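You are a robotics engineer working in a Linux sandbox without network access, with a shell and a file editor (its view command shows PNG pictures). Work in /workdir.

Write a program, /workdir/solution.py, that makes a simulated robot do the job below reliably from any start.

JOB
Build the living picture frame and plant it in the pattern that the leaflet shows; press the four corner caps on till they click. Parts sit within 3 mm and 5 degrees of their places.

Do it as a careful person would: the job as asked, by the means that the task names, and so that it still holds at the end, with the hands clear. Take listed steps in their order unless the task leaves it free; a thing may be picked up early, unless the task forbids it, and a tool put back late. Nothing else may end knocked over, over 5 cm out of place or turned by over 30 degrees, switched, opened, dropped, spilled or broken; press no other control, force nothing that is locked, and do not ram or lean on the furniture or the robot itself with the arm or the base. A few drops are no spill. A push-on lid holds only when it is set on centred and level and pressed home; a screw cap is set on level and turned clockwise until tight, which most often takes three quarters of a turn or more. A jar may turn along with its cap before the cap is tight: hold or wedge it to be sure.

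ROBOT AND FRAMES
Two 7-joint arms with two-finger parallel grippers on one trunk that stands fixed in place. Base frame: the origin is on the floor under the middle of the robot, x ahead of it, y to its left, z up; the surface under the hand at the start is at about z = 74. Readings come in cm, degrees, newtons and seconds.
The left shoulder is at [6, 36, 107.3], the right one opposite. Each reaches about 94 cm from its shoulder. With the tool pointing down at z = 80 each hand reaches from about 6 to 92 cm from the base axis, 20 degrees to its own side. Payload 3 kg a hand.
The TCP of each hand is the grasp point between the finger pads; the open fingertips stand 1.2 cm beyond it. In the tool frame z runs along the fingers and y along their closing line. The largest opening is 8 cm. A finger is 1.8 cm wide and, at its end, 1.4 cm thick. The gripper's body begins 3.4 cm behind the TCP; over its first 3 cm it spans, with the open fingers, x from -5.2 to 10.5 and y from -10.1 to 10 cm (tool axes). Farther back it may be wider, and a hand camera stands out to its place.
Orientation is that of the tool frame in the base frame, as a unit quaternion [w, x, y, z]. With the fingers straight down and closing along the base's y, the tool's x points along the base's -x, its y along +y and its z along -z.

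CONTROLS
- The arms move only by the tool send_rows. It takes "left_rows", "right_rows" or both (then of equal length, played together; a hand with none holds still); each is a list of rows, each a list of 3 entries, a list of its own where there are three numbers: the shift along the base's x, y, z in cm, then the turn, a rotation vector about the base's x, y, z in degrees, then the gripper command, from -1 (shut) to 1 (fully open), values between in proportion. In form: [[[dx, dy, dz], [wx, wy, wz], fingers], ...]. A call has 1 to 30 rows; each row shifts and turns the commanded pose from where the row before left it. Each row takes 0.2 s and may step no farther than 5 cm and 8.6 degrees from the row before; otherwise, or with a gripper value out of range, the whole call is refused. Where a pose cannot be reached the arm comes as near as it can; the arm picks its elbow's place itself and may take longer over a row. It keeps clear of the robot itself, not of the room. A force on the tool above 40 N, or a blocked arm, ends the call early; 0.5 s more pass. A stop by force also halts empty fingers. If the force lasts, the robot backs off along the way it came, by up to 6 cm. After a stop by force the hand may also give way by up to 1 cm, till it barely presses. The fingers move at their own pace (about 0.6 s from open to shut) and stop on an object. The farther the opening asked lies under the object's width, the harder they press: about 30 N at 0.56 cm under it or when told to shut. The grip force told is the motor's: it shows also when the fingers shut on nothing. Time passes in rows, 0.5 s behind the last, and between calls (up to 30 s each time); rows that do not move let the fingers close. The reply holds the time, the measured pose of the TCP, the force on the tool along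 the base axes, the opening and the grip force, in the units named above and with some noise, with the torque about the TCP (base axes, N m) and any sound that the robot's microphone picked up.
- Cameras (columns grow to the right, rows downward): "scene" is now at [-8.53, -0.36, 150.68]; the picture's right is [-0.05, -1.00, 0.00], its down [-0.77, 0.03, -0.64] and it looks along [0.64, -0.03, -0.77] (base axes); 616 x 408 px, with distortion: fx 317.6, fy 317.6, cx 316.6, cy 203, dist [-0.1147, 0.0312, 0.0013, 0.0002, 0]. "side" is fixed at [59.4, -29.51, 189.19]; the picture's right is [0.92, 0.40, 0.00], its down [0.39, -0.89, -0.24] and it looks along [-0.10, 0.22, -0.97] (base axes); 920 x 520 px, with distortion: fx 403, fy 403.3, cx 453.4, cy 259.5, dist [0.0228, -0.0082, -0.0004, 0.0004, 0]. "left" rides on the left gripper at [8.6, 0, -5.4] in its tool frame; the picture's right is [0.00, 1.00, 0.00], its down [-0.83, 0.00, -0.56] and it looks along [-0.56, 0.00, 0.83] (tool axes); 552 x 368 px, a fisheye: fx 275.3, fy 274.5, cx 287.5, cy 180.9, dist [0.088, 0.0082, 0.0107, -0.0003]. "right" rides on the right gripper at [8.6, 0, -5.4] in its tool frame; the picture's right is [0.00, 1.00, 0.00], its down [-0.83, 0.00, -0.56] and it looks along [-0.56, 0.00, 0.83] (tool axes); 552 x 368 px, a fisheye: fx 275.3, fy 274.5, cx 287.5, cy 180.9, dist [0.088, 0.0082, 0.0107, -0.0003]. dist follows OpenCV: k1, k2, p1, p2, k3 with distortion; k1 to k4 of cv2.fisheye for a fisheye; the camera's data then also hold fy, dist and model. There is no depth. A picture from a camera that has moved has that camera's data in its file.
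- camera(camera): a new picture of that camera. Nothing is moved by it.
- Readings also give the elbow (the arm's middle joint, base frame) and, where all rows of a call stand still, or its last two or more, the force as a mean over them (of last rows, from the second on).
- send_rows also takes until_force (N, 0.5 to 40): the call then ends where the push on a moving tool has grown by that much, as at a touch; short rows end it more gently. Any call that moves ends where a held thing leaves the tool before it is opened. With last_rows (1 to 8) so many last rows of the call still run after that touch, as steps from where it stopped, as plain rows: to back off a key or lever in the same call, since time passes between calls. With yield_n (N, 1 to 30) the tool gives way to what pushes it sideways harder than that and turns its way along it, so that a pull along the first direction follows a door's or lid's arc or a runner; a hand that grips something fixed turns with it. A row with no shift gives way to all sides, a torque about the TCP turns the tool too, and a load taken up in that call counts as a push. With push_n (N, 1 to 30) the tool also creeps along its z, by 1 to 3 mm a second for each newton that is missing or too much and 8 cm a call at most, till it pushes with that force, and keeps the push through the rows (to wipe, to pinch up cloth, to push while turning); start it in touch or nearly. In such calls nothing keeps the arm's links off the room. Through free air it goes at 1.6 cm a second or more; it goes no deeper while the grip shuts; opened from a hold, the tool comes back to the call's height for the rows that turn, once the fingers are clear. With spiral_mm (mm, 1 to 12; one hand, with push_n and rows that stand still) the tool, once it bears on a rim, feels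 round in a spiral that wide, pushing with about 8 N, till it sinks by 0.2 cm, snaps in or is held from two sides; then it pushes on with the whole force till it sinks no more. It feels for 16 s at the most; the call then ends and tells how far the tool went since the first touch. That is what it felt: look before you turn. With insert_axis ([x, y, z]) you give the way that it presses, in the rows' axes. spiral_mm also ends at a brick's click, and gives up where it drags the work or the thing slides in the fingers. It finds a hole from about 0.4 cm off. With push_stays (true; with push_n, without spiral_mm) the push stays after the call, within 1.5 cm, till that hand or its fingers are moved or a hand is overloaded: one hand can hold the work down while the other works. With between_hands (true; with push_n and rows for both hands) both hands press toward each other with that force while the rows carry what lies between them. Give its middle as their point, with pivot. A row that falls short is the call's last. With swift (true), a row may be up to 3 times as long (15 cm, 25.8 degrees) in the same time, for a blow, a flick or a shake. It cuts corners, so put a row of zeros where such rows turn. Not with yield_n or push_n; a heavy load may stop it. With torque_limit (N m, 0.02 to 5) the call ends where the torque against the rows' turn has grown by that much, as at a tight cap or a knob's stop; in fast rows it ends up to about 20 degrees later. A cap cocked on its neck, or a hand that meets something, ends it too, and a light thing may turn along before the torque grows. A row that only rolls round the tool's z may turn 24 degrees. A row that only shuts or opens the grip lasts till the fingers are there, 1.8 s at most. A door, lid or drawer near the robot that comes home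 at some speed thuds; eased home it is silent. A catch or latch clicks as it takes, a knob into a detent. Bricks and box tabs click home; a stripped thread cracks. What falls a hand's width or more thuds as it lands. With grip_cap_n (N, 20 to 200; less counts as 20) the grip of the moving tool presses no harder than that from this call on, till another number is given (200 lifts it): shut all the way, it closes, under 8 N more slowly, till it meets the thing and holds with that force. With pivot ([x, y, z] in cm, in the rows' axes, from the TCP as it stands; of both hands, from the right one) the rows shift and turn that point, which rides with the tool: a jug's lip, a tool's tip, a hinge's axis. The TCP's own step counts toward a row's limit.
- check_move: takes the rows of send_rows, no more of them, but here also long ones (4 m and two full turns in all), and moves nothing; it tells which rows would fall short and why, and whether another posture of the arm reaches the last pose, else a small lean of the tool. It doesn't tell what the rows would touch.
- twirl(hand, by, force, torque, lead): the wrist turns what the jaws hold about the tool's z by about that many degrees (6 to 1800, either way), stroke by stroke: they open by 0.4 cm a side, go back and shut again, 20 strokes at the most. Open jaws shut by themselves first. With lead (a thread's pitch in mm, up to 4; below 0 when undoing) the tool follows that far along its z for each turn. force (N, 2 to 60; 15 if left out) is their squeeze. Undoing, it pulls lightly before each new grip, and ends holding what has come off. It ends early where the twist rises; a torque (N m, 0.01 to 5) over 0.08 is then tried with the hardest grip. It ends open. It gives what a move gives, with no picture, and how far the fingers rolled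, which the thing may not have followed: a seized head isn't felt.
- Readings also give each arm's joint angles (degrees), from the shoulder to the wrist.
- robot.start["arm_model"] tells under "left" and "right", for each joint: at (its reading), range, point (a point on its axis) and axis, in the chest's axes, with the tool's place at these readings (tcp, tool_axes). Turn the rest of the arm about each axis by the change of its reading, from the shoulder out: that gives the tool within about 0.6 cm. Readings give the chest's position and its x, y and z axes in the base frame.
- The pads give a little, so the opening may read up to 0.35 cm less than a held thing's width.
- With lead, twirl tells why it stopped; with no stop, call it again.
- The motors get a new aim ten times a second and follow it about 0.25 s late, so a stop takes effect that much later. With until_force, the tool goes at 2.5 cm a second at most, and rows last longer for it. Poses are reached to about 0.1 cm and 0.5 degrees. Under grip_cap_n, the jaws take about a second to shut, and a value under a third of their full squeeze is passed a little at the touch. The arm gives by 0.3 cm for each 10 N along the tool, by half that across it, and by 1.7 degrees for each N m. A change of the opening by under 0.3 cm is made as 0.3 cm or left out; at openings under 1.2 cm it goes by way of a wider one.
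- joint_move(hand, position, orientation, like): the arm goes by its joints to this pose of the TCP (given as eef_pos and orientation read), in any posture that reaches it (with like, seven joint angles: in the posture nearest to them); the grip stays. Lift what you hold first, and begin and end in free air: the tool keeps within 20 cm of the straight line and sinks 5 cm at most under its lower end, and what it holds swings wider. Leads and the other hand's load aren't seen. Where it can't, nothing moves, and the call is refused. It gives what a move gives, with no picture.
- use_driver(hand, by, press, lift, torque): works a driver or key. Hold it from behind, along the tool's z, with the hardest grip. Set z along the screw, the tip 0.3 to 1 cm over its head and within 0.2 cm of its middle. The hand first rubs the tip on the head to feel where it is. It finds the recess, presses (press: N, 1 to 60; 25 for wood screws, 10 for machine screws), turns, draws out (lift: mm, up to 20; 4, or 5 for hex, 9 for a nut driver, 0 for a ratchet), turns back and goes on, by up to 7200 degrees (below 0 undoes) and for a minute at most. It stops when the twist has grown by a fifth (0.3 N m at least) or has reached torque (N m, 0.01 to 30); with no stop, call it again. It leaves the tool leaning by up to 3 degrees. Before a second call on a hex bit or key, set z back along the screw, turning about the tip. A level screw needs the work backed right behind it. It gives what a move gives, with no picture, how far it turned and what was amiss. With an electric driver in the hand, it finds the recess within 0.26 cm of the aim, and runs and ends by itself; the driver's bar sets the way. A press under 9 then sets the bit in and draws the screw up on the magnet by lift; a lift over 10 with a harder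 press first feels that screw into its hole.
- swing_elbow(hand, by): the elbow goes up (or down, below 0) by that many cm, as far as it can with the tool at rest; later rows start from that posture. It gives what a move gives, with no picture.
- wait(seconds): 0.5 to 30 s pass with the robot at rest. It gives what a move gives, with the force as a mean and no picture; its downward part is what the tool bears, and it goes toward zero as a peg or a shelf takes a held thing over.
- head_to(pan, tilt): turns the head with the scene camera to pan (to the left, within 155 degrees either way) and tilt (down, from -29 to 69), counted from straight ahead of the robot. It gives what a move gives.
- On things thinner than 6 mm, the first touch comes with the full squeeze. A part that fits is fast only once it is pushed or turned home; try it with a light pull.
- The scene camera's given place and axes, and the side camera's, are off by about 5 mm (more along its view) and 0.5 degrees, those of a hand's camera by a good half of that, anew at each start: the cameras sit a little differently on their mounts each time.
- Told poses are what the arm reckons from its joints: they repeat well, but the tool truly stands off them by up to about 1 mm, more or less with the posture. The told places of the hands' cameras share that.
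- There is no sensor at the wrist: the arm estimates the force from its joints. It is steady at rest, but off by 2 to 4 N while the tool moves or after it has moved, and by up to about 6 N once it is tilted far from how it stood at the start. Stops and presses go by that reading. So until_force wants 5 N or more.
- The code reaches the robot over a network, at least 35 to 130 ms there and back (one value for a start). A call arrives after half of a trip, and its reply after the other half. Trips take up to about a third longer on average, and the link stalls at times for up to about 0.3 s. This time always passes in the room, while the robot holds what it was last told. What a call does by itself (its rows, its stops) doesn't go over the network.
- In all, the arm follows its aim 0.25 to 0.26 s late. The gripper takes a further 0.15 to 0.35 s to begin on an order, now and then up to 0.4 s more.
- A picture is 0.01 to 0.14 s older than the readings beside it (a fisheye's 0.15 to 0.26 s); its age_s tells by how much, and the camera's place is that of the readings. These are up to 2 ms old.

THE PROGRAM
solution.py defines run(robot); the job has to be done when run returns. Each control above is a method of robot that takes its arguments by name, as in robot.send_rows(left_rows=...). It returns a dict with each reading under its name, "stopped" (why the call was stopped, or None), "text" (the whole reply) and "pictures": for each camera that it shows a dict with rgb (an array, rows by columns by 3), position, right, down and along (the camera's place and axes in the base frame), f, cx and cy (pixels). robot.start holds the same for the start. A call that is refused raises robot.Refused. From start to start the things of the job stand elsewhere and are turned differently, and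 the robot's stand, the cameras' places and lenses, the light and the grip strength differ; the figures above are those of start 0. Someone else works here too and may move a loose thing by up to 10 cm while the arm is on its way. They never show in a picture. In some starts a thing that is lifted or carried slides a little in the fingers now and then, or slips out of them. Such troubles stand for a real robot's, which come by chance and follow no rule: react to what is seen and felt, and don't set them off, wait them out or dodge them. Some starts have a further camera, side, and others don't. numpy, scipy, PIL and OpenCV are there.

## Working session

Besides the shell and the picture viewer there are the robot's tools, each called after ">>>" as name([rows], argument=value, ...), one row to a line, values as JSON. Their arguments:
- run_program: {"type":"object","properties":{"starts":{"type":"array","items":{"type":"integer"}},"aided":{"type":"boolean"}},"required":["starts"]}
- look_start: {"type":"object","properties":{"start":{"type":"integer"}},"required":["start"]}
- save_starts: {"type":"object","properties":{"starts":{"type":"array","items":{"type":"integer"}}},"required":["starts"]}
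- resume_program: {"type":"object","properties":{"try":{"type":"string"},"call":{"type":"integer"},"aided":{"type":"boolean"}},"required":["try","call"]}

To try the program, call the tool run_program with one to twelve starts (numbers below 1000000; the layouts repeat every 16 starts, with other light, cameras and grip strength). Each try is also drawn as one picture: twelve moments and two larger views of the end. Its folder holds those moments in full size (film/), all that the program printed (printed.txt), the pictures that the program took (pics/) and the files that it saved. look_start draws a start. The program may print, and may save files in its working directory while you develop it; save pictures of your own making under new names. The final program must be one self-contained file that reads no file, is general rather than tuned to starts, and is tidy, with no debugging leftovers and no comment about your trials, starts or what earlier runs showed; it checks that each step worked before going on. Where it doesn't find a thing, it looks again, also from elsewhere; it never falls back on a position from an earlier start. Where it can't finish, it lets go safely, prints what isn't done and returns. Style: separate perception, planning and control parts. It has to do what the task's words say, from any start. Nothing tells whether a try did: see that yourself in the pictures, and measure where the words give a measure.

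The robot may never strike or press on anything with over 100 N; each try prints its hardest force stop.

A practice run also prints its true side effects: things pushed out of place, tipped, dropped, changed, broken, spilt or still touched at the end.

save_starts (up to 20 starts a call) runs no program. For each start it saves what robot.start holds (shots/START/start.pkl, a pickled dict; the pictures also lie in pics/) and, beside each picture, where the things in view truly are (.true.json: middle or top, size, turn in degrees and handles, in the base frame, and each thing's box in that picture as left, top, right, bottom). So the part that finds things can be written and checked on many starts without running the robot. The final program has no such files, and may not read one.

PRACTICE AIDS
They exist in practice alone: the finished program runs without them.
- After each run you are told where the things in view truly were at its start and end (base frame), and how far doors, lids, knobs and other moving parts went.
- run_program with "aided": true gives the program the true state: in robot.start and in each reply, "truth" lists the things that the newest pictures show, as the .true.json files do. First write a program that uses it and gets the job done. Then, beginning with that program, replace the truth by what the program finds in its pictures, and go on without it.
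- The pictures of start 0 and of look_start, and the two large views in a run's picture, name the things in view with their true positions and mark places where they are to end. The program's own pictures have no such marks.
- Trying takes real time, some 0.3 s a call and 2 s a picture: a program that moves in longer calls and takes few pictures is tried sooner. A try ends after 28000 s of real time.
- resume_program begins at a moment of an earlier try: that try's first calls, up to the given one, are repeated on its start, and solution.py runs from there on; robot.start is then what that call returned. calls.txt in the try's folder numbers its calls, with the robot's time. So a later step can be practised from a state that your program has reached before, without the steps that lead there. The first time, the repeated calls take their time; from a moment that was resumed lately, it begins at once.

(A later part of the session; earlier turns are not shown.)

```bash
cd /workdir; cat src/30_views.py src/35_fit.py src/40_bench.py
```

```text
# ======================================================================
# Perception: pictures
# ======================================================================


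# A colour is the log of red over green, of blue over green, and of green, each less that of the mat.
# Per material: its mean, and its spread towards grey, round grey and in brightness.
GREY = np.array([0.23, 0.10])
MATERIALS = {
    "mat": ((0.0, 0.0, 0.0), (0.045, 0.035, 0.5)),
    "table": ((0.275, 0.04, 0.55), (0.04, 0.025, 0.45)),
    "grey": ((0.22, 0.10, -0.3), (0.04, 0.04, 1.0)),
    "red": ((0.66, -0.22, -0.5), (0.08, 0.045, 0.55)),
    "pale": ((0.465, -0.235, 0.15), (0.06, 0.035, 0.45)),
    "soil": ((0.43, -0.11, -0.85), (0.06, 0.045, 0.5)),
    "brass": ((0.40, -0.80, -0.6), (0.25, 0.09, 0.8)),
    "gold": ((0.36, -0.42, 0.05), (0.12, 0.04, 0.35)),
    "green": ((-0.01, -0.19, -0.2), (0.09, 0.04, 0.35)),
    "blue": ((0.15, 0.13, 0.0), (0.06, 0.035, 0.35)),
    "purple": ((0.43, 0.32, -0.35), (0.06, 0.04, 0.4)),
}
PLANTS = ("gold", "green", "blue", "purple")
BACKGROUND = ("mat", "table", "grey")


def colour_of(rgb):
    logs = np.log(rgb + 1.0)
    return np.stack([logs[..., 0] - logs[..., 1], logs[..., 2] - logs[..., 1], logs[..., 1]], axis=-1)


def likelihood(colours, burnt, material):
    """Where red, or red and green, are burnt out, they may in truth be as bright as the material would have them."""
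    mean, spread = MATERIALS[material]
    offsets = colours - np.float32(mean)
    offsets[burnt[..., 0] & (offsets[..., 0] < 0), 0] = 0
    offsets[burnt[..., 1] & (offsets[..., 1] > 0), 1] = 0
    a, b = unit(mean[:2] - GREY)
    sheen = 0.25 * np.linalg.norm(mean[:2] - GREY)  # the brighter a surface looks, the greyer
    axes = np.array([(a, -b, 0), (b, a, 0), (sheen, 0, 1)]) / spread
    squares = np.square(offsets @ axes.astype(np.float32)).sum(-1)
    return (1 + squares / 8) ** -5.5 / np.float32(np.prod(spread))


class Eye:
    """What is known of one camera: how it really sits on its mount, and how it renders the mat's colour."""

    def __init__(self):
        self.correction = np.eye(4)
        self.mat_colour = np.zeros(3)


class View:
    """One picture. For a hand's camera it also keeps the tool's pose and the fingers' opening."""

    def __init__(self, picture, eye, tool_place=None, opening=8.0):
        self.rgb = np.asarray(picture["rgb"])
        self.eye = eye
        self.focal = np.array([picture["f"], picture.get("fy", picture["f"])], float)
        self.centre = np.array([picture["cx"], picture["cy"]], float)
        self.distortion = np.r_[picture.get("dist", ()), np.zeros(5)][:5]
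        self.fisheye = picture.get("model") == "fisheye"
        axes = Rotation.from_matrix(np.array([picture[name] for name in ("right", "down", "along")]).T).as_matrix()
        self.told = make_pose(axes, picture["position"])
        self.tool, self.cover = None, Boxes()
        if tool_place is not None:
            self.tool = make_pose((self.told @ inverse(CAMERA_MOUNT))[:3, :3], tool_place)
            self.told = self.tool @ CAMERA_MOUNT
            self.cover = (fingers(opening + 0.45).grown(0.15) + PALM.grown(0.3)).moved(self.tool)

    @property
    def pose(self):
        return self.told @ self.eye.correction

    def lens(self, points):
        """Pixels of points that are given in the camera's frame."""
        k = self.distortion
        if self.fisheye:
            radius = np.hypot(points[..., 0], points[..., 1]) + 1e-9
            angle = np.minimum(np.arctan2(radius, points[..., 2]), 1.6)
            square = angle * angle
            scale = angle * (1 + square * (k[0] + square * (k[1] + square * (k[2] + square * k[3])))) / radius
            return points[..., :2] * scale[..., None] * self.focal + self.centre
        x, y = np.moveaxis(points[..., :2] / np.maximum(points[..., 2:], 1e-3), -1, 0)
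        square = np.minimum(x * x + y * y, 2.0)
        scale = 1 + square * (k[0] + square * (k[1] + square * k[4]))
        bent = (x * scale + 2 * k[2] * x * y + k[3] * (square + 2 * x * x),
                y * scale + k[2] * (square + 2 * y * y) + 2 * k[3] * x * y)
        return np.stack(bent, axis=-1) * self.focal + self.centre

    def project(self, points):
        return self.lens(carry(inverse(self.pose), points))

    def frames(self, pixels, border=2):
        return ((pixels >= border) & (pixels <= np.array(self.rgb.shape[1::-1]) - 1 - border)).all(-1)

    def shows(self, points, blockers=Boxes()):
        return self.frames(self.project(points)) & ~(self.cover + blockers).hide(self.pose[:3, 3], points)

    def silhouette(self, boxes):
        """The pixels that these boxes cover."""
        mask = np.zeros(self.rgb.shape[:2], np.uint8)
        for corners in self.project(boxes.pieces(5.0).corners()):
            if self.frames(corners, -60).any():
                cv2.fillConvexPoly(mask, cv2.convexHull(np.round(corners).astype(np.int32)), 1)
        return mask > 0

    @cached_property
    def unobstructed(self):
        return ~self.silhouette(self.cover)

    def smooth(self, sigma):
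        return cv2.GaussianBlur(self.rgb.astype(np.float32), (0, 0), sigma)

    @cached_property
    def sharp(self):
        return self.smooth(0.7)

    def colours(self):
        return colour_of(self.smooth(0.9)) - self.eye.mat_colour.astype(np.float32)

    @cached_property
    def shares(self):
        colours, bright = self.colours(), self.smooth(0.9) > (247, 245, 225)
        burnt = bright[..., :2] & ~bright[..., 2:]
        odds = np.array([likelihood(colours, burnt, material) for material in MATERIALS])
        return dict(zip(MATERIALS, np.uint8(255 * odds / odds.sum(0))))

    def material(self, *names):
        """For each pixel, the chance that it shows one of these materials."""
        return sum(self.shares[name].astype(np.float32) for name in names) / 255

    def specks(self):
        """The picture's fine pattern of light and dark, much the same in any light."""
        return np.log(self.smooth(0.8).mean(2) + 8) - np.log(self.smooth(3.0).mean(2) + 8)

    @cached_property
    def grain(self):
        """How steep a change in brightness the picture's noise alone makes."""
        return float(np.median(np.linalg.norm(np.diff(self.sharp[::4], axis=1), axis=2)))


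def sample(image, pixels):
    """The image's values at these pixels, of any shape."""
    flat = pixels.reshape(-1, 2).astype(np.float32)
    padded = np.zeros((-(-len(flat) // 1024) * 1024 or 1024, 2), np.float32)
    padded[:len(flat)] = np.clip(flat, -1e4, 1e4)
    values = cv2.remap(image, padded.reshape(-1, 1024, 2), None, cv2.INTER_LINEAR, borderMode=cv2.BORDER_REPLICATE)
    return values.reshape(len(padded), -1)[:len(flat)].reshape(pixels.shape[:-1] + image.shape[2:])


def plane_grid(pose, half_x, half_y, step):
    """Points of the pose's x-y plane; rows run along x and columns along y."""
    x, y = np.meshgrid(np.arange(-half_x, half_x + 1e-6, step), np.arange(-half_y, half_y + 1e-6, step), indexing="ij")
    return carry(pose, np.stack([x, y, np.zeros_like(x)], axis=-1))
# ======================================================================
# Perception: fitting a model to the edges in pictures
# ======================================================================

EDGE_NOISE = 1.5                                             # pixels
POSTURE_NOISE = np.array([0.03, 0.03, 0.03, 0.06, 0.06, 0.06])   # of a camera's told pose
MOUNT_NOISE = np.array([0.3, 0.3, 0.7, 0.35, 0.35, 0.35])
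SEARCH_STEP = 0.5                                            # pixels


class Trace:
    """The edges of a model that one view should show, and where that view has them."""

    def __init__(self, kind, pose, view, blockers):
        points, directions, first, second = kind.edges.transpose(1, 0, 2)
        eye = carry(inverse(pose), view.pose[:3, 3])
        rays = unit(points - eye)
        facing = np.stack([-(first * rays).sum(1), -(second * rays).sum(1)])
        outline = (facing.max(0) > 0) & (facing.min(0) <= 0)
        bend = (first * second).sum(1)
        marking = (bend > 0.999) & (facing.min(0) > 0.25)
        crease = (bend < 0.75) & (facing.min(0) > 0.18)
        across = unit(np.cross(directions, rays))
        across *= np.where((across * (first + second)).sum(1) < 0, -1, 1)[:, None]
        points = points + kind.rounding * (np.where(outline[:, None], across, unit(first + second))
                                           - (first + second) / (1 + bend)[:, None]) * ~marking[:, None]
        keep = np.flatnonzero(outline | marking | crease)
        own = (kind.core + kind.crown.grown(0.15)).moved(pose)
        keep = keep[view.shows(carry(pose, points[keep]), blockers + own)]
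        self.kind, self.view, self.points = kind, view, points[keep]
        self.outline, self.crosswise = outline[keep], np.abs(directions[keep, 0]) < 0.7
        grazing = (bend < 0.5) & (facing.max(0) < 0.18)
        self.trust = np.select([outline & grazing, crease], [0.25, 0.5], 1.0)[keep]
        self.pixels = view.project(carry(pose, self.points))
        along = unit(view.project(carry(pose, self.points + 0.01 * directions[keep])) - self.pixels)
        outward = view.project(carry(pose, self.points + 0.01 * across[keep])) - self.pixels
        self.normals = along[:, ::-1] * (1, -1)
        self.normals *= np.where((self.normals * outward).sum(1) < 0, -1, 1)[:, None]
        self.offsets = self.weights = np.zeros(len(keep))

    def profiles(self, image, offsets):
        along = self.normals[:, ::-1] * (1, -1)
        lines = self.pixels[:, None] + offsets[:, None] * self.normals[:, None]
        return sum(sample(image, lines + side * along[:, None]) for side in (-1.0, 0.0, 1.0)) / 3

    def take_peaks(self, strength, offsets, reach):
        """Keeps the strongest peak of each line, nearer ones preferred."""
        inner = strength[:, 1:-1]
        peaks = (inner >= strength[:, :-2]) & (inner > strength[:, 2:])
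        merit = peaks * inner * np.exp(-0.5 * (offsets[1:-1] / (0.7 * reach)) ** 2)
        rows, best = np.arange(len(merit)), merit.argmax(1) + 1
        left, top, right = (strength[rows, best + side] for side in (-1, 0, 1))
        between = np.clip(0.5 * (left - right) / np.minimum(left - 2 * top + right, -1e-9), -1, 1)
        self.offsets = offsets[best] + between * (offsets[1] - offsets[0])
        return np.where(merit.max(1) > 0, top, 0.0)

    def find_edges(self, reach):
        """Looks along each normal for a step in colour."""
        offsets = np.arange(-reach - 1.5, reach + 1.6, SEARCH_STEP)
        colours = self.profiles(self.view.sharp, offsets)
        steps = colours[:, 2:] - colours[:, :-2]
        grey = steps.mean(2, keepdims=True)
        strength = np.linalg.norm(grey + 2.0 * (steps - grey), axis=2)
        top = self.take_peaks(strength, offsets[1:-1], reach)
        floor = 1.5 * self.view.grain + 0.8
        self.weights = np.clip(top / floor - 1, 0, 1) * self.trust

    def find_borders(self, reach):
        """Looks along each outline's normal for the place where the part's material ends."""
        offsets = np.arange(-reach - 4.0, reach + 4.1, 1.0)
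        share = self.profiles(self.view.material(*self.kind.materials), offsets)
        kernel = np.array([[1, 1, 1, 0, -1, -1, -1]], np.float32) / 3
        strength = cv2.filter2D(share, -1, kernel)[:, 3:-3] if len(share) else share[:, 3:-3]
        self.weights = np.clip(2 * self.take_peaks(strength, offsets[3:-3], reach) - 0.4, 0, 1) * self.outline

    def linearise(self, pose, pivot, camera):
        """Misfits in pixels, and how they change with small motions about the pivot and of the camera."""
        points = carry(inverse(camera) @ pose, self.points)
        pixels = self.view.lens(points + np.array([np.zeros(3), X, Y, Z])[:, None] * 1e-3)
        slope = ((pixels[1:] - pixels[0]) * self.normals).sum(2).T / 1e-3
        misfit = ((pixels[0] - self.pixels) * self.normals).sum(1) - self.offsets
        own = slope @ camera[:3, :3].T @ pivot[:3, :3]
        arms = carry(inverse(pivot) @ pose, self.points)
        return misfit, np.c_[own, np.radians(np.cross(arms, own))], -np.c_[slope, np.radians(np.cross(points, slope))]

    def matches(self, tolerance):
        """For each point, whether an edge lies within about so many pixels of it."""
        self.find_edges(2.5)
        return self.weights / self.trust * np.exp(-0.5 * (self.offsets / tolerance) ** 2)

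    def votes(self):
        """For each point of the outline: whether an edge lies there, the material's share inside and outside,
        and whether the point belongs to an end of the part."""
        shares = self.profiles(self.view.material(*self.kind.materials), np.array([-3.0, 3.0]))
        return np.c_[self.matches(1.2), shares, self.crosswise][self.outline]


def fit_pose(kind, guess, views, spread, borders=(), edges=(3.0, 1.5), blockers=Boxes(), pivot=None, calibrate=False):
    """Refines a pose, first on the material's borders and then on edges, within the reaches given in pixels.

    The spread tells how far the guess may be off along and about the pivot's axes, which are the base
    frame's unless told otherwise. With calibrate, the mount of the views' camera is corrected as well.
    """
    pivot = shift(guess[:3, 3]) if pivot is None else pivot
    eye, pose, offset = views[0].eye, guess, inverse(pivot) @ guess
    noise = np.r_[spread, MOUNT_NOISE if calibrate else np.full(6, 1e-4), np.tile(POSTURE_NOISE, len(views))]
    state = np.zeros(len(noise))
    if calibrate:
        state[6:12] = np.r_[eye.correction[:3, 3], rotation_vector(eye.correction)]
    for finder, reach in [(Trace.find_borders, r) for r in borders] + [(Trace.find_edges, r) for r in edges]:
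        traces = [Trace(kind, pose, view, blockers) for view in views]
        for trace in traces:
            finder(trace, reach)
        for tolerance in (reach, 0.6 * reach, 0.4 * reach):
            normal, pull = np.diag(noise ** -2.0), -state / noise ** 2
            for index, trace in enumerate(traces):
                own = np.arange(6) + 12 + 6 * index
                misfit, by_model, by_camera = trace.linearise(pose, pivot, trace.view.pose @ small_motion(state[own]))
                weights = trace.weights / (1 + (misfit / tolerance) ** 2) ** 2 / EDGE_NOISE ** 2
                rows, columns = np.c_[by_model, by_camera, by_camera], np.r_[:12, own]
                normal[np.ix_(columns, columns)] += rows.T @ (rows * weights[:, None])
                pull[columns] -= rows.T @ (weights * misfit)
            step = np.linalg.solve(normal, pull)
            state += step
            pivot = pivot @ small_motion(step[:6])
            pose = pivot @ offset
            if calibrate:
                eye.correction = small_motion(state[6:12])
    return pose


def support(kind, pose, views, blockers=Boxes()):
    """How well outline and colour bear a part out, from 0 to 1. Little outline in view counts as little support.

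    A slat's long edges fit anywhere along it, so its ends have to fit as well.
    """
    edge, inside, outside, ends = np.concatenate([Trace(kind, pose, view, blockers).votes() for view in views]).T
    votes, count = edge * (0.7 + 0.3 * inside), max(len(edge), 15)
    by_edges = votes.sum() / count
    if kind.is_slat and ends.sum() > 5:
        by_edges = min(by_edges, 0.4 * by_edges + 0.6 * votes @ ends / ends.sum() + 0.1)
    by_colour = (edge * np.maximum(inside, 0.3) + inside * (1 - outside)).sum() / (2 * count)
    return float(by_edges + by_colour) / 2


def agreement(kind, pose, views, blockers):
    """For a part that is expected there: the share of its edges, along and across it, that the pictures show."""
    traces = [Trace(kind, pose, view, blockers) for view in views]
    found, crosswise = np.concatenate([np.c_[trace.matches(2.0), trace.crosswise] for trace in traces]).T
    share = found.sum() / max(len(found), 15, 0.04 * len(kind.edges))
    groups = [group for group in (found[crosswise > 0], found[crosswise == 0]) if len(group) > 5]
    return float(min([share] + [(share + group.mean()) / 2 + 0.05 for group in groups]))


def filling(kind, pose, views, blockers):
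    """How much of what lies just inside a part's outline looks like its material."""
    inside = np.concatenate([Trace(kind, pose, view, blockers).votes()[:, 1] for view in views])
    return float(inside.sum() / max(len(inside), 5))
# ======================================================================
# Perception: the workplace
# ======================================================================

SURFACE_HEIGHT = 74.0


def spot_board(view):
    """Rough poses of the base board, the best first: a patch of pale wood in a ring of green mat."""
    step, level = 0.5, SURFACE_HEIGHT + MAT_THICKNESS + BOARD_THICKNESS
    grid = plane_grid(shift(62, 0, level), 45, 55, step)
    pixels = view.project(grid)
    redness = sample(view.colours(), pixels)[..., 0]
    redness = np.clip(redness - np.percentile(redness[view.frames(pixels)], 4), 0, 0.42)
    found = []
    for yaw in range(-40, 41, 5):
        x, y, _ = np.abs(np.moveaxis(plane_grid(turn(Z, -yaw), 20, 20, step), -1, 0))
        inside, ring = (x < 7) & (y < 13), (x < 11) & (y < 16.5) & ((x > 8.5) | (y > 14))
        score = cv2.filter2D(redness, -1, (inside / inside.sum() - ring / ring.sum()).astype(np.float32))
        found.append((score.max(), shift(grid.reshape(-1, 3)[score.argmax()]) @ turn(Z, yaw)))
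    score, pose = max(found, key=lambda entry: entry[0])
    return pose if score > 0.17 else None


def learn_mat_colour(board, views):
    """Takes the greenest third of what lies round the board for the mat's colour in this camera."""
    points = plane_grid(board @ shift(0, 0, -BOARD_THICKNESS), 14, 20, 0.7).reshape(-1, 3)
    colours = np.concatenate([sample(colour_of(view.smooth(2.0)), view.project(points[view.shows(points)]))
                              for view in views])
    green = colours[colours[:, 0] < np.percentile(colours[:, 0], 15) + 0.08]
    views[0].eye.mat_colour = np.median(green, axis=0)


def calibrate_on_board(guess, views, level_known=False):
    """The board's pose as this hand's camera sees it, or None; corrects the camera's mount on the way."""
    learn_mat_colour(guess, views)
    eye, results = views[0].eye, []
    for rise in (0.0,) if level_known else (0.0, -1.0, 1.0):
        eye.correction = np.eye(4)
        pose = fit_pose(BOARD, raised(guess, rise), views, (2, 2, 0.01, 0.03, 0.03, 5),
                        borders=(30, 18, 10, 6), edges=(), calibrate=True)
        pose = fit_pose(BOARD, pose, views, (1, 1, 0.01 if level_known else 1, 0.03, 0.03, 2),
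                        (5, 4), (3, 2, 1.5, 1.5), calibrate=True)
        results.append((agreement(BOARD, pose, views, Boxes()), pose, eye.correction))
    score, pose, eye.correction = max(results, key=lambda entry: entry[0])
    return pose if score > 0.75 else None


def ground_picture(views, grid, *materials):
    """For each point of a grid, the mean chance over the views that it shows these materials."""
    total, count = np.zeros(grid.shape[:2]), np.zeros(grid.shape[:2])
    for view in views:
        pixels = view.project(grid)
        seen = view.frames(pixels) * sample(view.unobstructed.astype(np.float32), pixels)
        total += seen * sample(view.material(*materials), pixels)
        count += seen
    return total / np.maximum(count, 1)


def measure_mat(board, views):
    """The mat's extent in the board's frame, as x0, x1, y0, y1."""
    step, half_x, half_y = 0.25, 45, 65
    grid = plane_grid(board @ shift(0, 0, -BOARD_THICKNESS), half_x, half_y, step)
    green = cv2.morphologyEx(np.uint8(ground_picture(views, grid, "mat", "green") > 0.4), cv2.MORPH_OPEN, np.ones((7, 7)))
    x, y = (np.flatnonzero(green.sum(axis) * step > 6) * step for axis in (1, 0))
    return np.r_[x[[0, -1]] - half_x, y[[0, -1]] - half_y] + np.tile((-step / 2, step / 2), 2)


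def read_pattern(leaflet, view):
    """The plants of the leaflet's picture from above, far row first and each row from the left, or None."""
    step = 0.06
    grid = plane_grid(leaflet, LEAFLET_SIZE[1] / 2 + 2, LEAFLET_SIZE[0] / 2 + 2, step)[::-1, ::-1]
    pixels = view.project(grid)
    seen = view.frames(pixels) & (sample(view.unobstructed.astype(np.float32), pixels) > 0.5)
    drawn = np.uint8(seen & (sample(view.material("red", "pale", "soil", "brass", "gold"), pixels) > 0.5))
    outlines, _ = cv2.findContours(cv2.morphologyEx(drawn, cv2.MORPH_CLOSE, np.ones((7, 7))),
                                   cv2.RETR_EXTERNAL, cv2.CHAIN_APPROX_SIMPLE)
    for outline in sorted(outlines, key=cv2.contourArea, reverse=True):
        left, top, width, height = cv2.boundingRect(outline)
        square_on = cv2.contourArea(cv2.convexHull(outline)) > 0.88 * width * height
        if not (square_on and width * step > 7 and 1.55 < width / height < 2.05):
            continue
        colours = sample(view.colours(), pixels)
        scale = np.array([height / 14.8, width / 26.4])
        plants = []
        for x, y in CELLS:
            row, column = np.array([top + height / 2, left + width / 2]) - scale * (x, y)
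            patch = colours[int(row - scale[0]):int(row + scale[0]), int(column - scale[1]):int(column + scale[1])]
            plants.append(np.median(patch[patch[..., 2] >= np.percentile(patch[..., 2], 60)], axis=0))
        names = name_plants(plants, PLANTS * 2)
        return names if all(names) else None
    return None


def name_plants(colours, names):
    """Shares the names out among these colours of leaves, by their hue; one that suits none gets no name."""
    hues = np.array([MATERIALS[name][0][:2] for name in names]) - GREY
    misfit = angle_between((np.array(colours)[:, :2] - GREY)[:, None], hues[None])
    return [names[column] if misfit[row, column] < 55 else "" for row, column in zip(*linear_sum_assignment(misfit))]


class Bench:
    """The base board, which may slide, and what stays in place: the mat, the table, the leaflet and the wall."""

    def __init__(self, board):
        self.board = board
        self.site = board       # where the board stood at first; the surroundings are given in this frame
        self.mat = (-25.0, 35.0, -45.0, 45.0)
        self.stands = Boxes()

    @property
    def level(self):
        return self.board[2, 3]

    @property
    def leaflet(self):
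        foot = self.site @ shift(LEAFLET_GAP, 0, -BOARD_THICKNESS)
        return foot @ turn(Y, LEAFLET_LEAN - 90) @ shift(LEAFLET_SIZE[1] / 2, 0, 0)

    @property
    def screen(self):
        return Boxes([self.leaflet @ shift(0, 0, -0.3)], [(LEAFLET_SIZE[1] / 2, LEAFLET_SIZE[0] / 2, 0.3)])

    @property
    def solids(self):
        mat, table = -BOARD_THICKNESS, -BOARD_THICKNESS - MAT_THICKNESS
        trays = (-5, 60, self.mat[3] + 8, self.mat[3] + 50, table, table + 5)
        wall = (-60, 60, -80, self.mat[2] - WALL_GAP, -10, 90)
        fixed = Boxes.spanning((*self.mat, table - 3, mat), (-40, 60, -90, 90, table - 10, table), trays, wall)
        return fixed.moved(self.site) + BOARD.solid.moved(self.board) + self.stands + self.screen

    @property
    def clutter(self):
        """The layer over the table in which a part may be, wherever it has been moved to."""
        return Boxes.spanning((-40, 60, -90, 90, -10, 5.6)).moved(self.site)

    def add_stand(self, divider):
        """Notes the four little blocks that an upright divider stands between."""
        x = 0.7 * divider.kind.half[0]
        blocks = Boxes.spanning(*[(end - 0.9, end + 0.9, -1.1, 1.1, 0, 0.9) for end in (-x, x)])
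        self.stands += blocks.moved(divider.pose @ shift(0, 0, -divider.kind.half[2]))

    def on_mat(self, points):
        on_site = carry(inverse(self.site), points)[..., :2]
        return ((on_site > self.mat[::2]) & (on_site < self.mat[1::2])).all(-1)

    def ground(self, points):
        """The height of the board, the mat or the table under each point."""
        off_board = (np.abs(carry(inverse(self.board), points)[..., :2]) > BOARD.half[:2]).any(-1)
        return self.level - BOARD_THICKNESS * off_board - MAT_THICKNESS * ~self.on_mat(points)
```

```bash
cd /workdir; cat src/45_find.py; echo; echo -------; cat src/50_scene.py | head -c 15000
```

```text
# ======================================================================
# Perception: finding the parts
# ======================================================================

VOXEL = 0.4
FOUND = 0.55                      # the least support for a part that is taken as found
SURE = 0.68                       # and for one that no other kind of part could account for
THERE = 0.62                      # the least agreement for one that is expected
LOOSE = (1, 1, 1, 12, 12, 12)     # spreads of a part's pose: in any attitude,
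RESTING = (1, 1, 0.05, 0.3, 0.3, 8)  # and flat on the ground


@dataclass(eq=False)
class Part:
    kind: Kind
    pose: np.ndarray
    plant: str = ""

    @property
    def boxes(self):
        return self.kind.solid.moved(self.pose)

    @property
    def place(self):
        return self.pose[:3, 3]

    @property
    def tilt(self):
        return self.lean_to(np.eye(4))

    def lean_to(self, pose):
        """The angle between the part's upward axis and that of another pose."""
        return angle_between(self.pose[:3, 2], pose[:3, 2])


def boxes_of(parts):
    return Boxes.union(part.boxes for part in parts)


def grounded(bench, kind, poses):
    poses = poses.copy()
    poses[..., 2, 3] = bench.ground(poses[..., :3, 3]) + kind.depth(poses)
    return poses


def laid_flat(bench, kind, pose):
    """The nearest pose that lies flat on the ground."""
    upward = max([*pose[:3, :3].T, *-pose[:3, :3].T], key=lambda axis: axis[2])
    return grounded(bench, kind, turned_in_place(pose, swing(upward, Z)))


def levelled(bench, kind, pose):
    """The pose flat on the ground that this one is close to, or None."""
    flat, points = laid_flat(bench, kind, pose), kind.edges[:, 0]
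    return flat if np.linalg.norm(carry(flat, points) - carry(pose, points), axis=1).max() < 0.85 else None


class Hull:
    """A block of space, carved by several views down to where parts may be."""

    def __init__(self, bench, views, low, high):
        self.bench, self.views, self.low = bench, views, np.r_[low, bench.level - 2.4]
        self.shape = np.ceil(np.r_[np.subtract(high, low), 10.5] / VOXEL).astype(int)
        self.points = (np.indices(self.shape).reshape(3, -1).T * VOXEL + self.low).astype(np.float32)
        self.above = self.points[:, 2] > bench.ground(self.points) - VOXEL / 2
        blocks = np.array_split(self.points, 16)
        self.lookups = [np.concatenate([self.pixels_of(view, block) for block in blocks]) for view in views]
        self.seen = sum((lookup >= 0).astype(np.float32) for lookup in self.lookups)

    def pixels_of(self, view, points):
        """The index of the pixel that shows each point, or -1."""
        pixels = view.project(points)
        framed = view.frames(pixels)
        lookup = np.where(framed, np.round(pixels) @ (1, view.rgb.shape[1]), 0).astype(np.int32)
        clear = framed & view.unobstructed.ravel()[lookup] & ~self.bench.screen.hide(view.pose[:3, 3], points)
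        return np.where(clear, lookup, -1)

    def poll(self, vote):
        """For each point, the mean over the views of a vote that is given per pixel."""
        total = sum(np.append(vote(view), 0).astype(np.float32)[lookup] for view, lookup in zip(self.views, self.lookups))
        return np.clip(total / np.maximum(self.seen, 2), -1, 1) * self.above

    def blurred(self, values, width):
        return uniform_filter(np.maximum(values, 0).reshape(self.shape), round(width / VOXEL)).ravel()

    def evidence(self, kind, known):
        """Near 1 where the views show this material unexplained, and below 0 where they see past."""
        alike = boxes_of(part for part in known if part.kind.materials == kind.materials)
        if kind.materials == BOARD.materials:
            alike += BOARD.body.moved(self.bench.board) + self.bench.stands
        explained = alike.grown(0.1) + self.bench.screen
        return self.poll(lambda view: view.material(*kind.materials) * ~view.silhouette(explained)
                         - 2 * view.material(*BACKGROUND))

    def rate(self, evidence, kind, poses):
        """How well the evidence fills the part's body at each pose and ends round it."""
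        points, weights = probes(kind)
        cells = np.clip(np.round((carry(poses, points) - self.low) / VOXEL).astype(int), 0, self.shape - 1)
        values = evidence.reshape(self.shape)[cells[..., 0], cells[..., 1], cells[..., 2]]
        return np.where(weights > 0, values, np.maximum(values, 0)) @ weights

    def propose(self, kind, known, random):
        """A few distinct poses that suit the evidence."""
        evidence = self.evidence(kind, known)
        seeds = np.flatnonzero(evidence > 0.3)
        seeds = seeds[~boxes_of(known).grown(0.3).contain(self.points[seeds])]
        if not len(seeds):
            return []
        count, odds = int(2000 * kind.half[0]), evidence[seeds].astype(float) ** 3
        places = self.points[random.choice(seeds, count, p=odds / odds.sum())]
        rest, aloft = random.integers(len(kind.rests), size=count), random.random(count) < 0.4
        leans = aloft * random.normal(size=count) * 350 / (7 + kind.half[0])
        attitudes = turn(Z, random.uniform(0, 360, count)) @ turn(Y, leans) @ kind.rests[rest]
        poses = make_pose(attitudes[:, :3, :3], places)
        poses[~aloft] = grounded(self.bench, kind, poses[~aloft])
        rating = np.concatenate([self.rate(evidence, kind, block) for block in np.array_split(poses, count // 1000)])
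        proposals = []
        for _ in range(12):
            best = rating.argmax()
            proposals.append(self.improve(evidence, kind, poses[best], random))
            near = np.linalg.norm(poses[:, :3, 3] - poses[best, :3, 3], axis=1) < 1.0 + 0.15 * kind.half[0]
            rating[near & (rest == rest[best])] = -np.inf
        proposals.sort(key=lambda entry: -entry[0])
        return [pose for value, pose in proposals[:6] if value > max(0.1, proposals[0][0] - 0.3)]

    def propose_under_leaves(self, plant, known, random):
        """Poses in any attitude for a plug that is caught on the frame, from where its leaves show."""
        soil = self.poll(lambda view: 2.5 * view.material("soil") + 1.5 * view.material(plant) - 1.5)
        leaves = self.poll(lambda view: 1.5 * view.material(plant) - 0.5)
        near = np.flatnonzero(BOARD.body.grown((4, 4, 12)).moved(self.bench.board).contain(self.points))
        soil[near[boxes_of(known).grown(-0.2).contain(self.points[near])]] = -1
        free = near[~boxes_of(known).grown(0.3).contain(self.points[near])]
        crowns = self.blurred(leaves * np.isin(np.arange(len(leaves)), free), 2.0)
        attitudes = Rotation.from_quat(random.normal(size=(3000, 4))).as_matrix()
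        poses = make_pose(attitudes, self.points[crowns.argmax()]) @ shift(0, 0, -CROWN_HEIGHT)
        rating, proposals = self.rate(soil, PLUG, poses), []
        while len(proposals) < 48 and crowns.max() > 0.15:
            proposals.append(poses[rating.argmax()])
            turns = rotation_vector((inverse(proposals[-1] @ PLUG.twins)[:, None] @ poses).reshape(-1, 4, 4))
            rating[(np.linalg.norm(turns, axis=1).reshape(PLUG.symmetry, -1) < 22).any(0)] = -np.inf
        return proposals

    def improve(self, evidence, kind, pose, random):
        reach = np.r_[0.3 + 0.06 * kind.half[0], 0.35, 0.35, 4, 20 / (2 + kind.half[0]), 40 / (2 + kind.half[0])]
        for scale in np.geomspace(1.3, 0.3, 8):
            steps = random.normal(size=(80, 6)) * reach * scale * (random.random((80, 6)) < 0.6)
            steps[0] = 0
            trials = pose @ small_motion(steps)
            rating = self.rate(evidence, kind, trials)
            pose = trials[rating.argmax()]
        return rating.max(), pose


@cache
def probes(kind):
    """Points in and just round a part's body, weighted for and against."""
    points = np.random.default_rng(0).uniform(-1, 1, (4000, 3)) * (kind.half + 1.0)
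    count = int(30 + 5 * kind.half[0])
    inside = points[kind.body.grown(-0.15).contain(points)][:count]
    around = points[kind.body.grown(1.0).contain(points) & ~kind.solid.grown(0.35).contain(points)][:count]
    return np.r_[inside, around], np.r_[np.full(len(inside), 1 / len(inside)), np.full(len(around), -0.7 / len(around))]


def best_views(kind, pose, views, blockers):
    """The views that show most of a part, and largest."""
    points = carry(pose, kind.edges[::5, 0])
    merit = np.array([view.shows(points, blockers).mean() / distance(view.pose, pose) for view in views])
    return [views[index] for index in np.argsort(-merit)[:5] if merit[index] > 0.25 * merit.max()]


def refine(bench, kind, guess, views, blockers):
    """The support and the pose of a part near the guess; flat on the ground where the pictures allow that."""
    pose = fit_pose(kind, guess, views, LOOSE, (8, 5, 4), (3, 2), blockers)
    score, flat = support(kind, pose, views, blockers), levelled(bench, kind, pose)
    if flat is not None:
        flat = fit_pose(kind, flat, views, RESTING, (), (3, 2, 1.5), blockers)
        nearly_flat_cap = kind is CAP and angle_between(pose[:3, 2], flat[:3, 2]) < 15
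        flat_score = support(kind, flat, views, blockers) + 0.04
        if nearly_flat_cap:
            return max(score, flat_score), flat
        if flat_score > score:
            return flat_score, flat
    return score, pose


def look_alikes(bench, kind, pose):
    """Other poses at about the same place, which a fit cannot reach by small steps."""
    if kind.is_slat:
        lift = shift(0, 0, (pose - grounded(bench, kind, pose))[2, 3])
        rolled = [lift @ grounded(bench, kind, pose @ turn(X, angle)) for angle in (90, 180, 270)]
        return rolled + [pose @ shift(along, 0, 0) for along in (-0.8, 0.8)]
    attitudes = [turn(Z, yaw) for yaw in range(0, 360 // kind.symmetry, 30)]
    if kind is CAP:
        attitudes += [turn(X, 180)] + [turn(Z, yaw) @ turn(X, 90) for yaw in range(0, 360, 30)]
    return [pose @ turn(X, 180)] + [grounded(bench, kind, shift(pose[:3, 3]) @ attitude) for attitude in attitudes]


def best_fit(hull, kind, guesses, known):
    """The best part near one of the guesses that leaves the known ones room: its support, pose, views and blockers."""
    bodies, fits = Boxes.union(part.kind.body.moved(part.pose) for part in known), [(0.0, None, [], Boxes())]
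    for guess in guesses:
        blockers = (boxes_of(known) + hull.bench.screen).near(guess[:3, 3], 25)
        if views := best_views(kind, guess, hull.views, blockers):
            score, pose = refine(hull.bench, kind, guess, views, blockers)
            if kind.body.clearance(bodies, pose[None])[0] > -0.5:
                fits.append((score, pose, views, blockers))
    return max(fits, key=lambda fit: fit[0])


def find_part(hull, kind, known, least, random):
    """One more part of this kind beyond the known ones, with at least this support; or None."""
    score, pose, views, blockers = best_fit(hull, kind, hull.propose(kind, known, random), known)
    if views:
        rivals = [refine(hull.bench, kind, guess, views, blockers) for guess in look_alikes(hull.bench, kind, pose)]
        score, pose = max([(score, pose), *rivals], key=lambda fit: fit[0])
    return Part(kind, pose) if score > least else None


def find_caught_plug(hull, plant, known, random):
    """A plug with this plant that lies on the frame in any attitude, or None."""
    score, pose, _, _ = best_fit(hull, PLUG, hull.propose_under_leaves(plant, known, random), known)
    return Part(PLUG, pose, plant) if score > FOUND else None


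def speck_drift(plug, before, after):
    """By how many pixels the specks in a held plug's soil have moved between two pictures of the hand's camera."""
    soil = after.silhouette(PLUG.body.grown(-0.2).moved(plug.pose)) & after.unobstructed
    first, second = before.specks(), after.specks()
    spots = cv2.goodFeaturesToTrack(first, 40, 0.02, 6, mask=cv2.erode(np.uint8(soil), np.ones((9, 9))))
    if spots is None:
        return np.inf
    matches = [cv2.matchTemplate(cv2.getRectSubPix(second, (31, 31), spot), cv2.getRectSubPix(first, (15, 15), spot),
                                 cv2.TM_CCOEFF_NORMED) for spot in spots[:, 0].tolist()]
    return np.median([np.hypot(*np.subtract(np.unravel_index(match.argmax(), match.shape), 8)) for match in matches])


def leaf_colour(plug, views, blockers):
    points = carry(plug.pose, np.concatenate([circle(0.8, 0, 0, z, 8) for z in (3.0, 3.6)]))
    colours = [sample(view.colours(), view.project(points[view.shows(points, blockers)]))
               for view in best_views(PLUG, plug.pose, views, blockers)]
    return np.median(np.concatenate([[(*GREY, 0)], *colours]), axis=0)

-------
# ======================================================================
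# Perception: keeping track of the parts
# ======================================================================

PLACE_LIMITS = (0.3, 5.0)   # how far from its slot a part may sit, in cm and degrees
PLAY = 0.09   # a side is slid this far outwards on its pins, which leaves room for what goes between the sides


@dataclass(eq=False)
class Slot:
    """A place in the finished picture, in the board's frame, and the part that has been seen to sit there."""
    kind: Kind
    pose: np.ndarray
    plant: str = ""
    part: Part = None
    tried: bool = False
    presses: int = 0
    retakes: int = 0
    clicked: bool = False

    @property
    def done(self):
        return self.part is not None and (self.clicked or self.kind is not CAP)

    def takes(self, part):
        return part.kind is self.kind and part.plant == self.plant

    @property
    def outwards(self):
        """For a side, the direction away from the board's middle; nothing for other parts."""
        return unit(self.pose[:3, 3] * (1, 1, 0)) * (self.kind in (LONG_SIDE, SHORT_SIDE))

    @property
    def catches(self):
        """The heights over the seat at which the part might have stuck."""
        return (1.2, 2.2) if self.kind is PLUG else (0.0, 0.4, 0.9)

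    @property
    def proof(self):
        """The least agreement and the least filling at which pictures are taken to show the part in this place."""
        return (0.72, 0.3) if self.kind.is_slat else (0.6, 0.6) if self.kind is PLUG else (0.5, 0.3)

    def misfit(self, board, pose):
        """How far a pose lies from this place, and by what angle it is turned."""
        offset = inverse(board @ self.pose) @ pose
        angles = np.linalg.norm(rotation_vector(offset @ self.kind.twins), axis=1)
        return np.linalg.norm(offset[:3, 3]), angle_between(offset[:3, 2], Z) if self.kind is CAP else angles.min()

    def holds(self, board, pose):
        """Whether a part at this pose sits here. A plug that is down in its cell has no room to sit otherwise."""
        return bool(np.less(self.misfit(board, pose), (0.8, 15) if self.kind is PLUG else PLACE_LIMITS).all())

    def __str__(self):
        return f"{self.plant} {self.kind.name} at x {self.pose[0, 3]:.1f}, y {self.pose[1, 3]:.1f} of the board".strip()


def leaflet_steps(pattern):
    """The slots, step by step in the leaflet's order."""
    across = turn(Z, 90)
    return [
        [Slot(LONG_SIDE, shift(side * (PIN_X + PLAY), 0, LONG_SIDE.half[2]) @ across) for side in (1, -1)],
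        [Slot(SHORT_SIDE, shift(0, side * (PIN_Y + PLAY), SHORT_SIDE.half[2])) for side in (1, -1)],
        [Slot(CAP, shift(x, y, FRAME_HEIGHT + CAP.half[2])) for x, y in PINS],
        [Slot(LONG_DIVIDER, shift(0, 0, LONG_DIVIDER.half[2] - GROOVE_DEPTH) @ across)],
        [Slot(SHORT_DIVIDER, shift(0, y, SHORT_DIVIDER.half[2])) for y in (0, CELL_PITCH, -CELL_PITCH)],
        [Slot(PLUG, shift(x, y, PLUG.half[2]), plant) for (x, y), plant in zip(CELLS, pattern)],
    ]


class Scene:
    """The bench, the parts that have been found on it and the slots that they have been put into."""

    def __init__(self, bench):
        self.bench = bench
        self.parts, self.pattern, self.steps, self.slots = [], [], [], []

    def adopt(self, pattern):
        self.pattern, self.steps = pattern, leaflet_steps(pattern)
        self.slots = [slot for step in self.steps for slot in step]

    @property
    def loose(self):
        return [part for part in self.parts if all(slot.part is not part for slot in self.slots)]

    @property
    def open_slots(self):
        """What is left to do in the first step that is not finished."""
        return next((slots for step in self.steps if (slots := [slot for slot in step if not slot.done])), [])

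    def missing(self, kind):
        return kind.count - sum(part.kind is kind for part in self.parts)

    @property
    def missing_plants(self):
        return list((Counter(self.pattern) - Counter(part.plant for part in self.parts)).elements())

    def seat(self, slot, part):
        slot.part, part.pose = part, self.bench.board @ slot.pose
        if part not in self.parts:
            self.parts.append(part)

    def move_board(self, board):
        self.bench.board = board
        for slot in self.slots:
            if slot.part:
                self.seat(slot, slot.part)

    def forget(self, part):
        self.parts = [other for other in self.parts if other is not part]

    def blockers(self, without=None):
        """What may hide a part from a camera."""
        pins = BOARD.crown.moved(self.bench.board)
        return boxes_of(part for part in self.parts if part is not without) + self.bench.screen + pins

    def things(self, without=None):
        """All that a camera may see in place of the bare mat."""
        return self.blockers(without) + BOARD.body.moved(self.bench.board) + self.bench.stands

    def obstacles(self, without=None):
        """What the hand must keep clear of. It may brush the leaves of loose plugs, and all to get at a toppled part."""
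        brushed = self.parts if without and without.tilt > 30 else self.loose
        return self.bench.solids + Boxes.union(
            (part.kind.body + part.kind.crown.grown(-0.35 * (part in brushed))).moved(part.pose)
            for part in self.parts if part is not without)

    def search(self, views, low, high):
        """Brings the list of parts up to date between two corners."""
        for part in self.loose:
            if (part.place[:2] > low + 3).all() and (part.place[:2] < high - 3).all():
                self.confirm(part, views)
        self.review_slots(views)
        hull, random = Hull(self.bench, views, low, high), np.random.default_rng(len(views))
        for least, kind in itertools.product((SURE, FOUND), sorted(KINDS, key=lambda kind: -kind.half[0])):
            while self.missing(kind) and (part := find_part(hull, kind, self.parts, least, random)):
                self.parts.append(part)
        self.name_plugs(views)
        for plant in self.missing_plants:
            if part := find_caught_plug(hull, plant, self.parts, random):
                self.parts.append(part)
        for slot, part in itertools.product(self.open_slots, self.loose):
            if not slot.part and slot.takes(part) and slot.holds(self.bench.board, part.pose):
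                self.seat(slot, part)

    def confirm(self, part, views):
        """Drops a part that the views should show well but do not bear out."""
        blockers = self.blockers(part)
        near = [view for view in best_views(part.kind, part.pose, views, blockers) if distance(view.pose, part.pose) < 45]
        if len(near) > 1 and sum(Trace(part.kind, part.pose, view, blockers).outline.sum() for view in near) > 30:
            score, pose = refine(self.bench, part.kind, part.pose, near, blockers)
            if score < SURE and agreement(part.kind, pose, near, blockers) < 0.8:
                self.forget(part)
            elif small_size(inverse(part.pose) @ pose) > 0.3:
                part.pose = pose

    def review_slots(self, views):
        """Looks whether a slat that nothing locks yet is still in its slot, and whether a missing part sits in one."""
        slots, board = self.open_slots, self.bench.board
        unlocked = [slot for slot in self.slots if slot.done and slot.kind.is_slat
                    and any(slot.kind.materials == other.kind.materials for other in slots)]
        for slot in unlocked + [slot for slot in slots if slot.tried and not slot.part]:
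            part = slot.part or Part(slot.kind, board @ slot.pose, slot.plant)
            wanted = slot.part or sum(other.takes(part) for other in self.slots) > sum(map(slot.takes, self.parts))
            near = [view for view in views if distance(view.pose, part.pose) < 38 and view.shows(part.place[None])[0]]
            if wanted and len(near) > (2 if slot.part else 0):
                slot.part = None
                self.forget(part)
                if self.examine(slot, part, near, board):
                    self.seat(slot, part)

    def name_plugs(self, views):
        if new := [part for part in self.parts if part.kind is PLUG and not part.plant]:
            colours = [leaf_colour(plug, views, self.blockers(plug)) for plug in new]
            for plug, plant in zip(new, name_plants(colours, self.missing_plants)):
                plug.plant = plant
                if not plant:
                    self.forget(plug)

    def track(self, part, view, cover=Boxes()):
        """Corrects a part's pose from a close picture; tells whether the part is still there."""
        kind, blockers = part.kind, (self.blockers(part) + cover).near(part.place, 20)
        flat = levelled(self.bench, kind, part.pose)
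        resting = flat is not None and np.allclose(flat[2], part.pose[2], atol=0.06)
        spread = RESTING if resting else (0.6, 0.6, 0.15, *np.full(2, 14 / kind.half[0]), 6)
        fits = [fit_pose(kind, part.pose, [view], spread, (), (4, 3, 2), blockers)]
        fits += [fit_pose(kind, part.pose @ shift(along, 0, 0), [view], spread, (14, 8, 5), (4, 3, 2), blockers)
                 for along in ((0, -0.6, 0.6) if kind.is_slat else (0,))]
        if kind is CAP and len(Trace(kind, part.pose, view, blockers).points) > 25:
            fits += [fit_pose(kind, guess, [view], RESTING, (8, 5), (4, 3, 2), blockers)
                     for guess in look_alikes(self.bench, kind, fits[-1]) if part.lean_to(guess) > 25]
        scores = [agreement(kind, pose, [view], blockers) - 0.08 * distance(pose, part.pose)
                  - 0.03 * (part.lean_to(pose) > 25) for pose in fits]
        if max(scores) < THERE:
            return False
        part.pose = fits[np.argmax(scores)]
        return True

    def stranger_near(self, point, view):
        """Whether the picture shows something on the mat round this point that no known part accounts for."""
        grid = plane_grid(shift(*point[:2], self.bench.ground(point)), 7.5, 7.5, 0.25)
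        pixels = view.project(grid)
        known = view.silhouette(self.things().grown(0.7).near(point, 25))
        strange = view.material("red", "pale", "soil", "brass") * (view.unobstructed & ~known)
        patch = np.uint8(view.frames(pixels) & self.bench.on_mat(grid) & (sample(strange, pixels) > 0.6))
        return bool(cv2.erode(patch, np.ones((5, 5))).any())

    @property
    def assembly(self):
        """The board with the slats that sit on it, as one model."""
        built = [(BOARD, np.eye(4))] + [(slot.kind, slot.pose) for slot in self.slots if slot.part and slot.kind.is_slat]
        edges = np.concatenate([kind.edges @ pose[:3, :3].T + np.outer((1, 0, 0, 0), pose[:3, 3]) for kind, pose in built])
        body = Boxes.union(kind.body.moved(pose) for kind, pose in built)
        return Kind("frame", ("pale", "red") if len(built) > 1 else ("pale",), 1, edges, body, (), 0.0, crown=BOARD.crown)

    def board_in(self, views, board, unsure=Boxes()):
        """The board's pose as close pictures have it, leaving an unsure region out; None if it is not about there."""
        model = self.assembly
        others = [part for part in self.parts if part in self.loose or not part.kind.is_slat]
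        blockers = boxes_of(others).grown(0.25) + unsure
        fits = [fit_pose(model, board, views, (0.06, 0.06, 0.01, 0.02, 0.02, 0.12), (), (4, 3, 2), blockers),
                fit_pose(model, board, views, (0.4, 0.4, 0.01, 0.02, 0.02, 1.5), (), (9, 6, 4, 3, 2), blockers)]
        scores = np.array([agreement(model, pose, views, blockers) for pose in fits])
        return fits[np.argmax(scores + (0.1, 0))] if scores.max() > THERE else None

    def board_among(self, views, board):
        """The board's pose in pictures from several sides, wherever it has got to; or None."""
        model, level = self.assembly, board[2, 3]
        blockers = boxes_of(part for part in self.loose).grown(0.25)
        guesses = [board] + [raised(pose, level - pose[2, 3]) for pose in map(spot_board, views) if pose is not None]
        fits = [fit_pose(model, guess, views, (2, 2, 0.01, 0.02, 0.02, 6), borders, (6, 4, 3, 2), blockers)
                for guess in guesses for borders in ((), (24, 14, 8))]
        best = max(fits, key=lambda pose: agreement(model, pose, views, blockers) - 0.01 * distance(pose, board))
        return self.board_in(views, best) if filling(model, best, views, blockers) > 0.4 else None

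    def track_held(self, part, view, blockers, unturned=False):
        """Corrects the pose of a held part where the picture shows that it has moved between the pads.

        Mostly it stays as it is; else it rocks, or sinks and tips under its weight. A slide takes the most evidence.
        """
        kind, blockers = part.kind, blockers.grown(-0.05).near(part.place, 15)
        pads = view.tool @ shift(0, 0, 0.3) @ turn(Y, np.degrees(np.arctan2(-view.tool[2, 0], -view.tool[2, 2])))
        in_pads, square, give = inverse(pads) @ part.pose, max(0.4, 1 / kind.half[0]), 0.4 if kind is CAP else 1.0
        roll, snug = max(square, kind.taper), (0.1 * give, 0.03, 0.07 * give)
        guesses = [(np.zeros(6), (*snug, square, max(square, 1), square), 0.1)]
        guesses += [((0, 0, 0, a * roll, b * roll, 0), (*snug, roll, roll, square), 0.065)
                    for a, b in ((0, 0), (1, 0), (-1, 0), (0, 1), (0, -1)) if kind.taper]
        guesses += [((0, 0, sink * give, 0, 0, 0), (0.04, 0.03, 0.3, roll, 4, square), 0.06)
                    for sink in (0.3, 0.7, 1.1, 1.5)]
        guesses += [((slide * give, 0, sink * give, 0, tip, 0), (0.3 * give, 0.03, 0.4, roll, 5, square), 0.0)
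                    for slide, tip in ((0.6, 0), (-0.6, 0), (0, 8), (0, -8), (0, 18), (0, -18)) for sink in (0.1, 0.8)]
        fits = []
        for motion, spread, credit in [(np.zeros(6), (*snug, 0.01, 0.01, square), 0.1)] if unturned else guesses:
            borders, edges = ((14, 7), (6, 3, 2)) if motion[2] else ((), (5, 3, 2))
            pose = fit_pose(kind, pads @ small_motion(motion) @ in_pads, [view], spread, borders, edges, blockers, pads)
            moved = inverse(pads) @ pose @ inverse(in_pads)
            doubt = 0.02 * small_size(moved) + np.minimum(0.25 * np.abs([moved[0, 3], min(moved[2, 3], 0)]), 0.1).sum()
            fits.append((agreement(kind, pose, [view], blockers) + credit - doubt, pose))
        score, pose = max(fits, key=lambda fit: fit[0])
        if score > 0.5:
            part.pose = pose

    def examine(self, slot, part, views, board):
        """Whether the pictures show the part sitting in the slot; its pose is set to their best fit."""
        kind, blockers = slot.kind, self.blockers(part).grown(-0.05) + BOARD.body.grown(-0.05).moved(board)
        seat = board @ slot.pose
        spread = (0.3, 0.3, 0.3, *np.full(3, max(1.5, 8 / kind.half[0])))
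        guesses = [(0.0, (0.12, 0.12, 0.03, 0.5, 0.5, 2)
```

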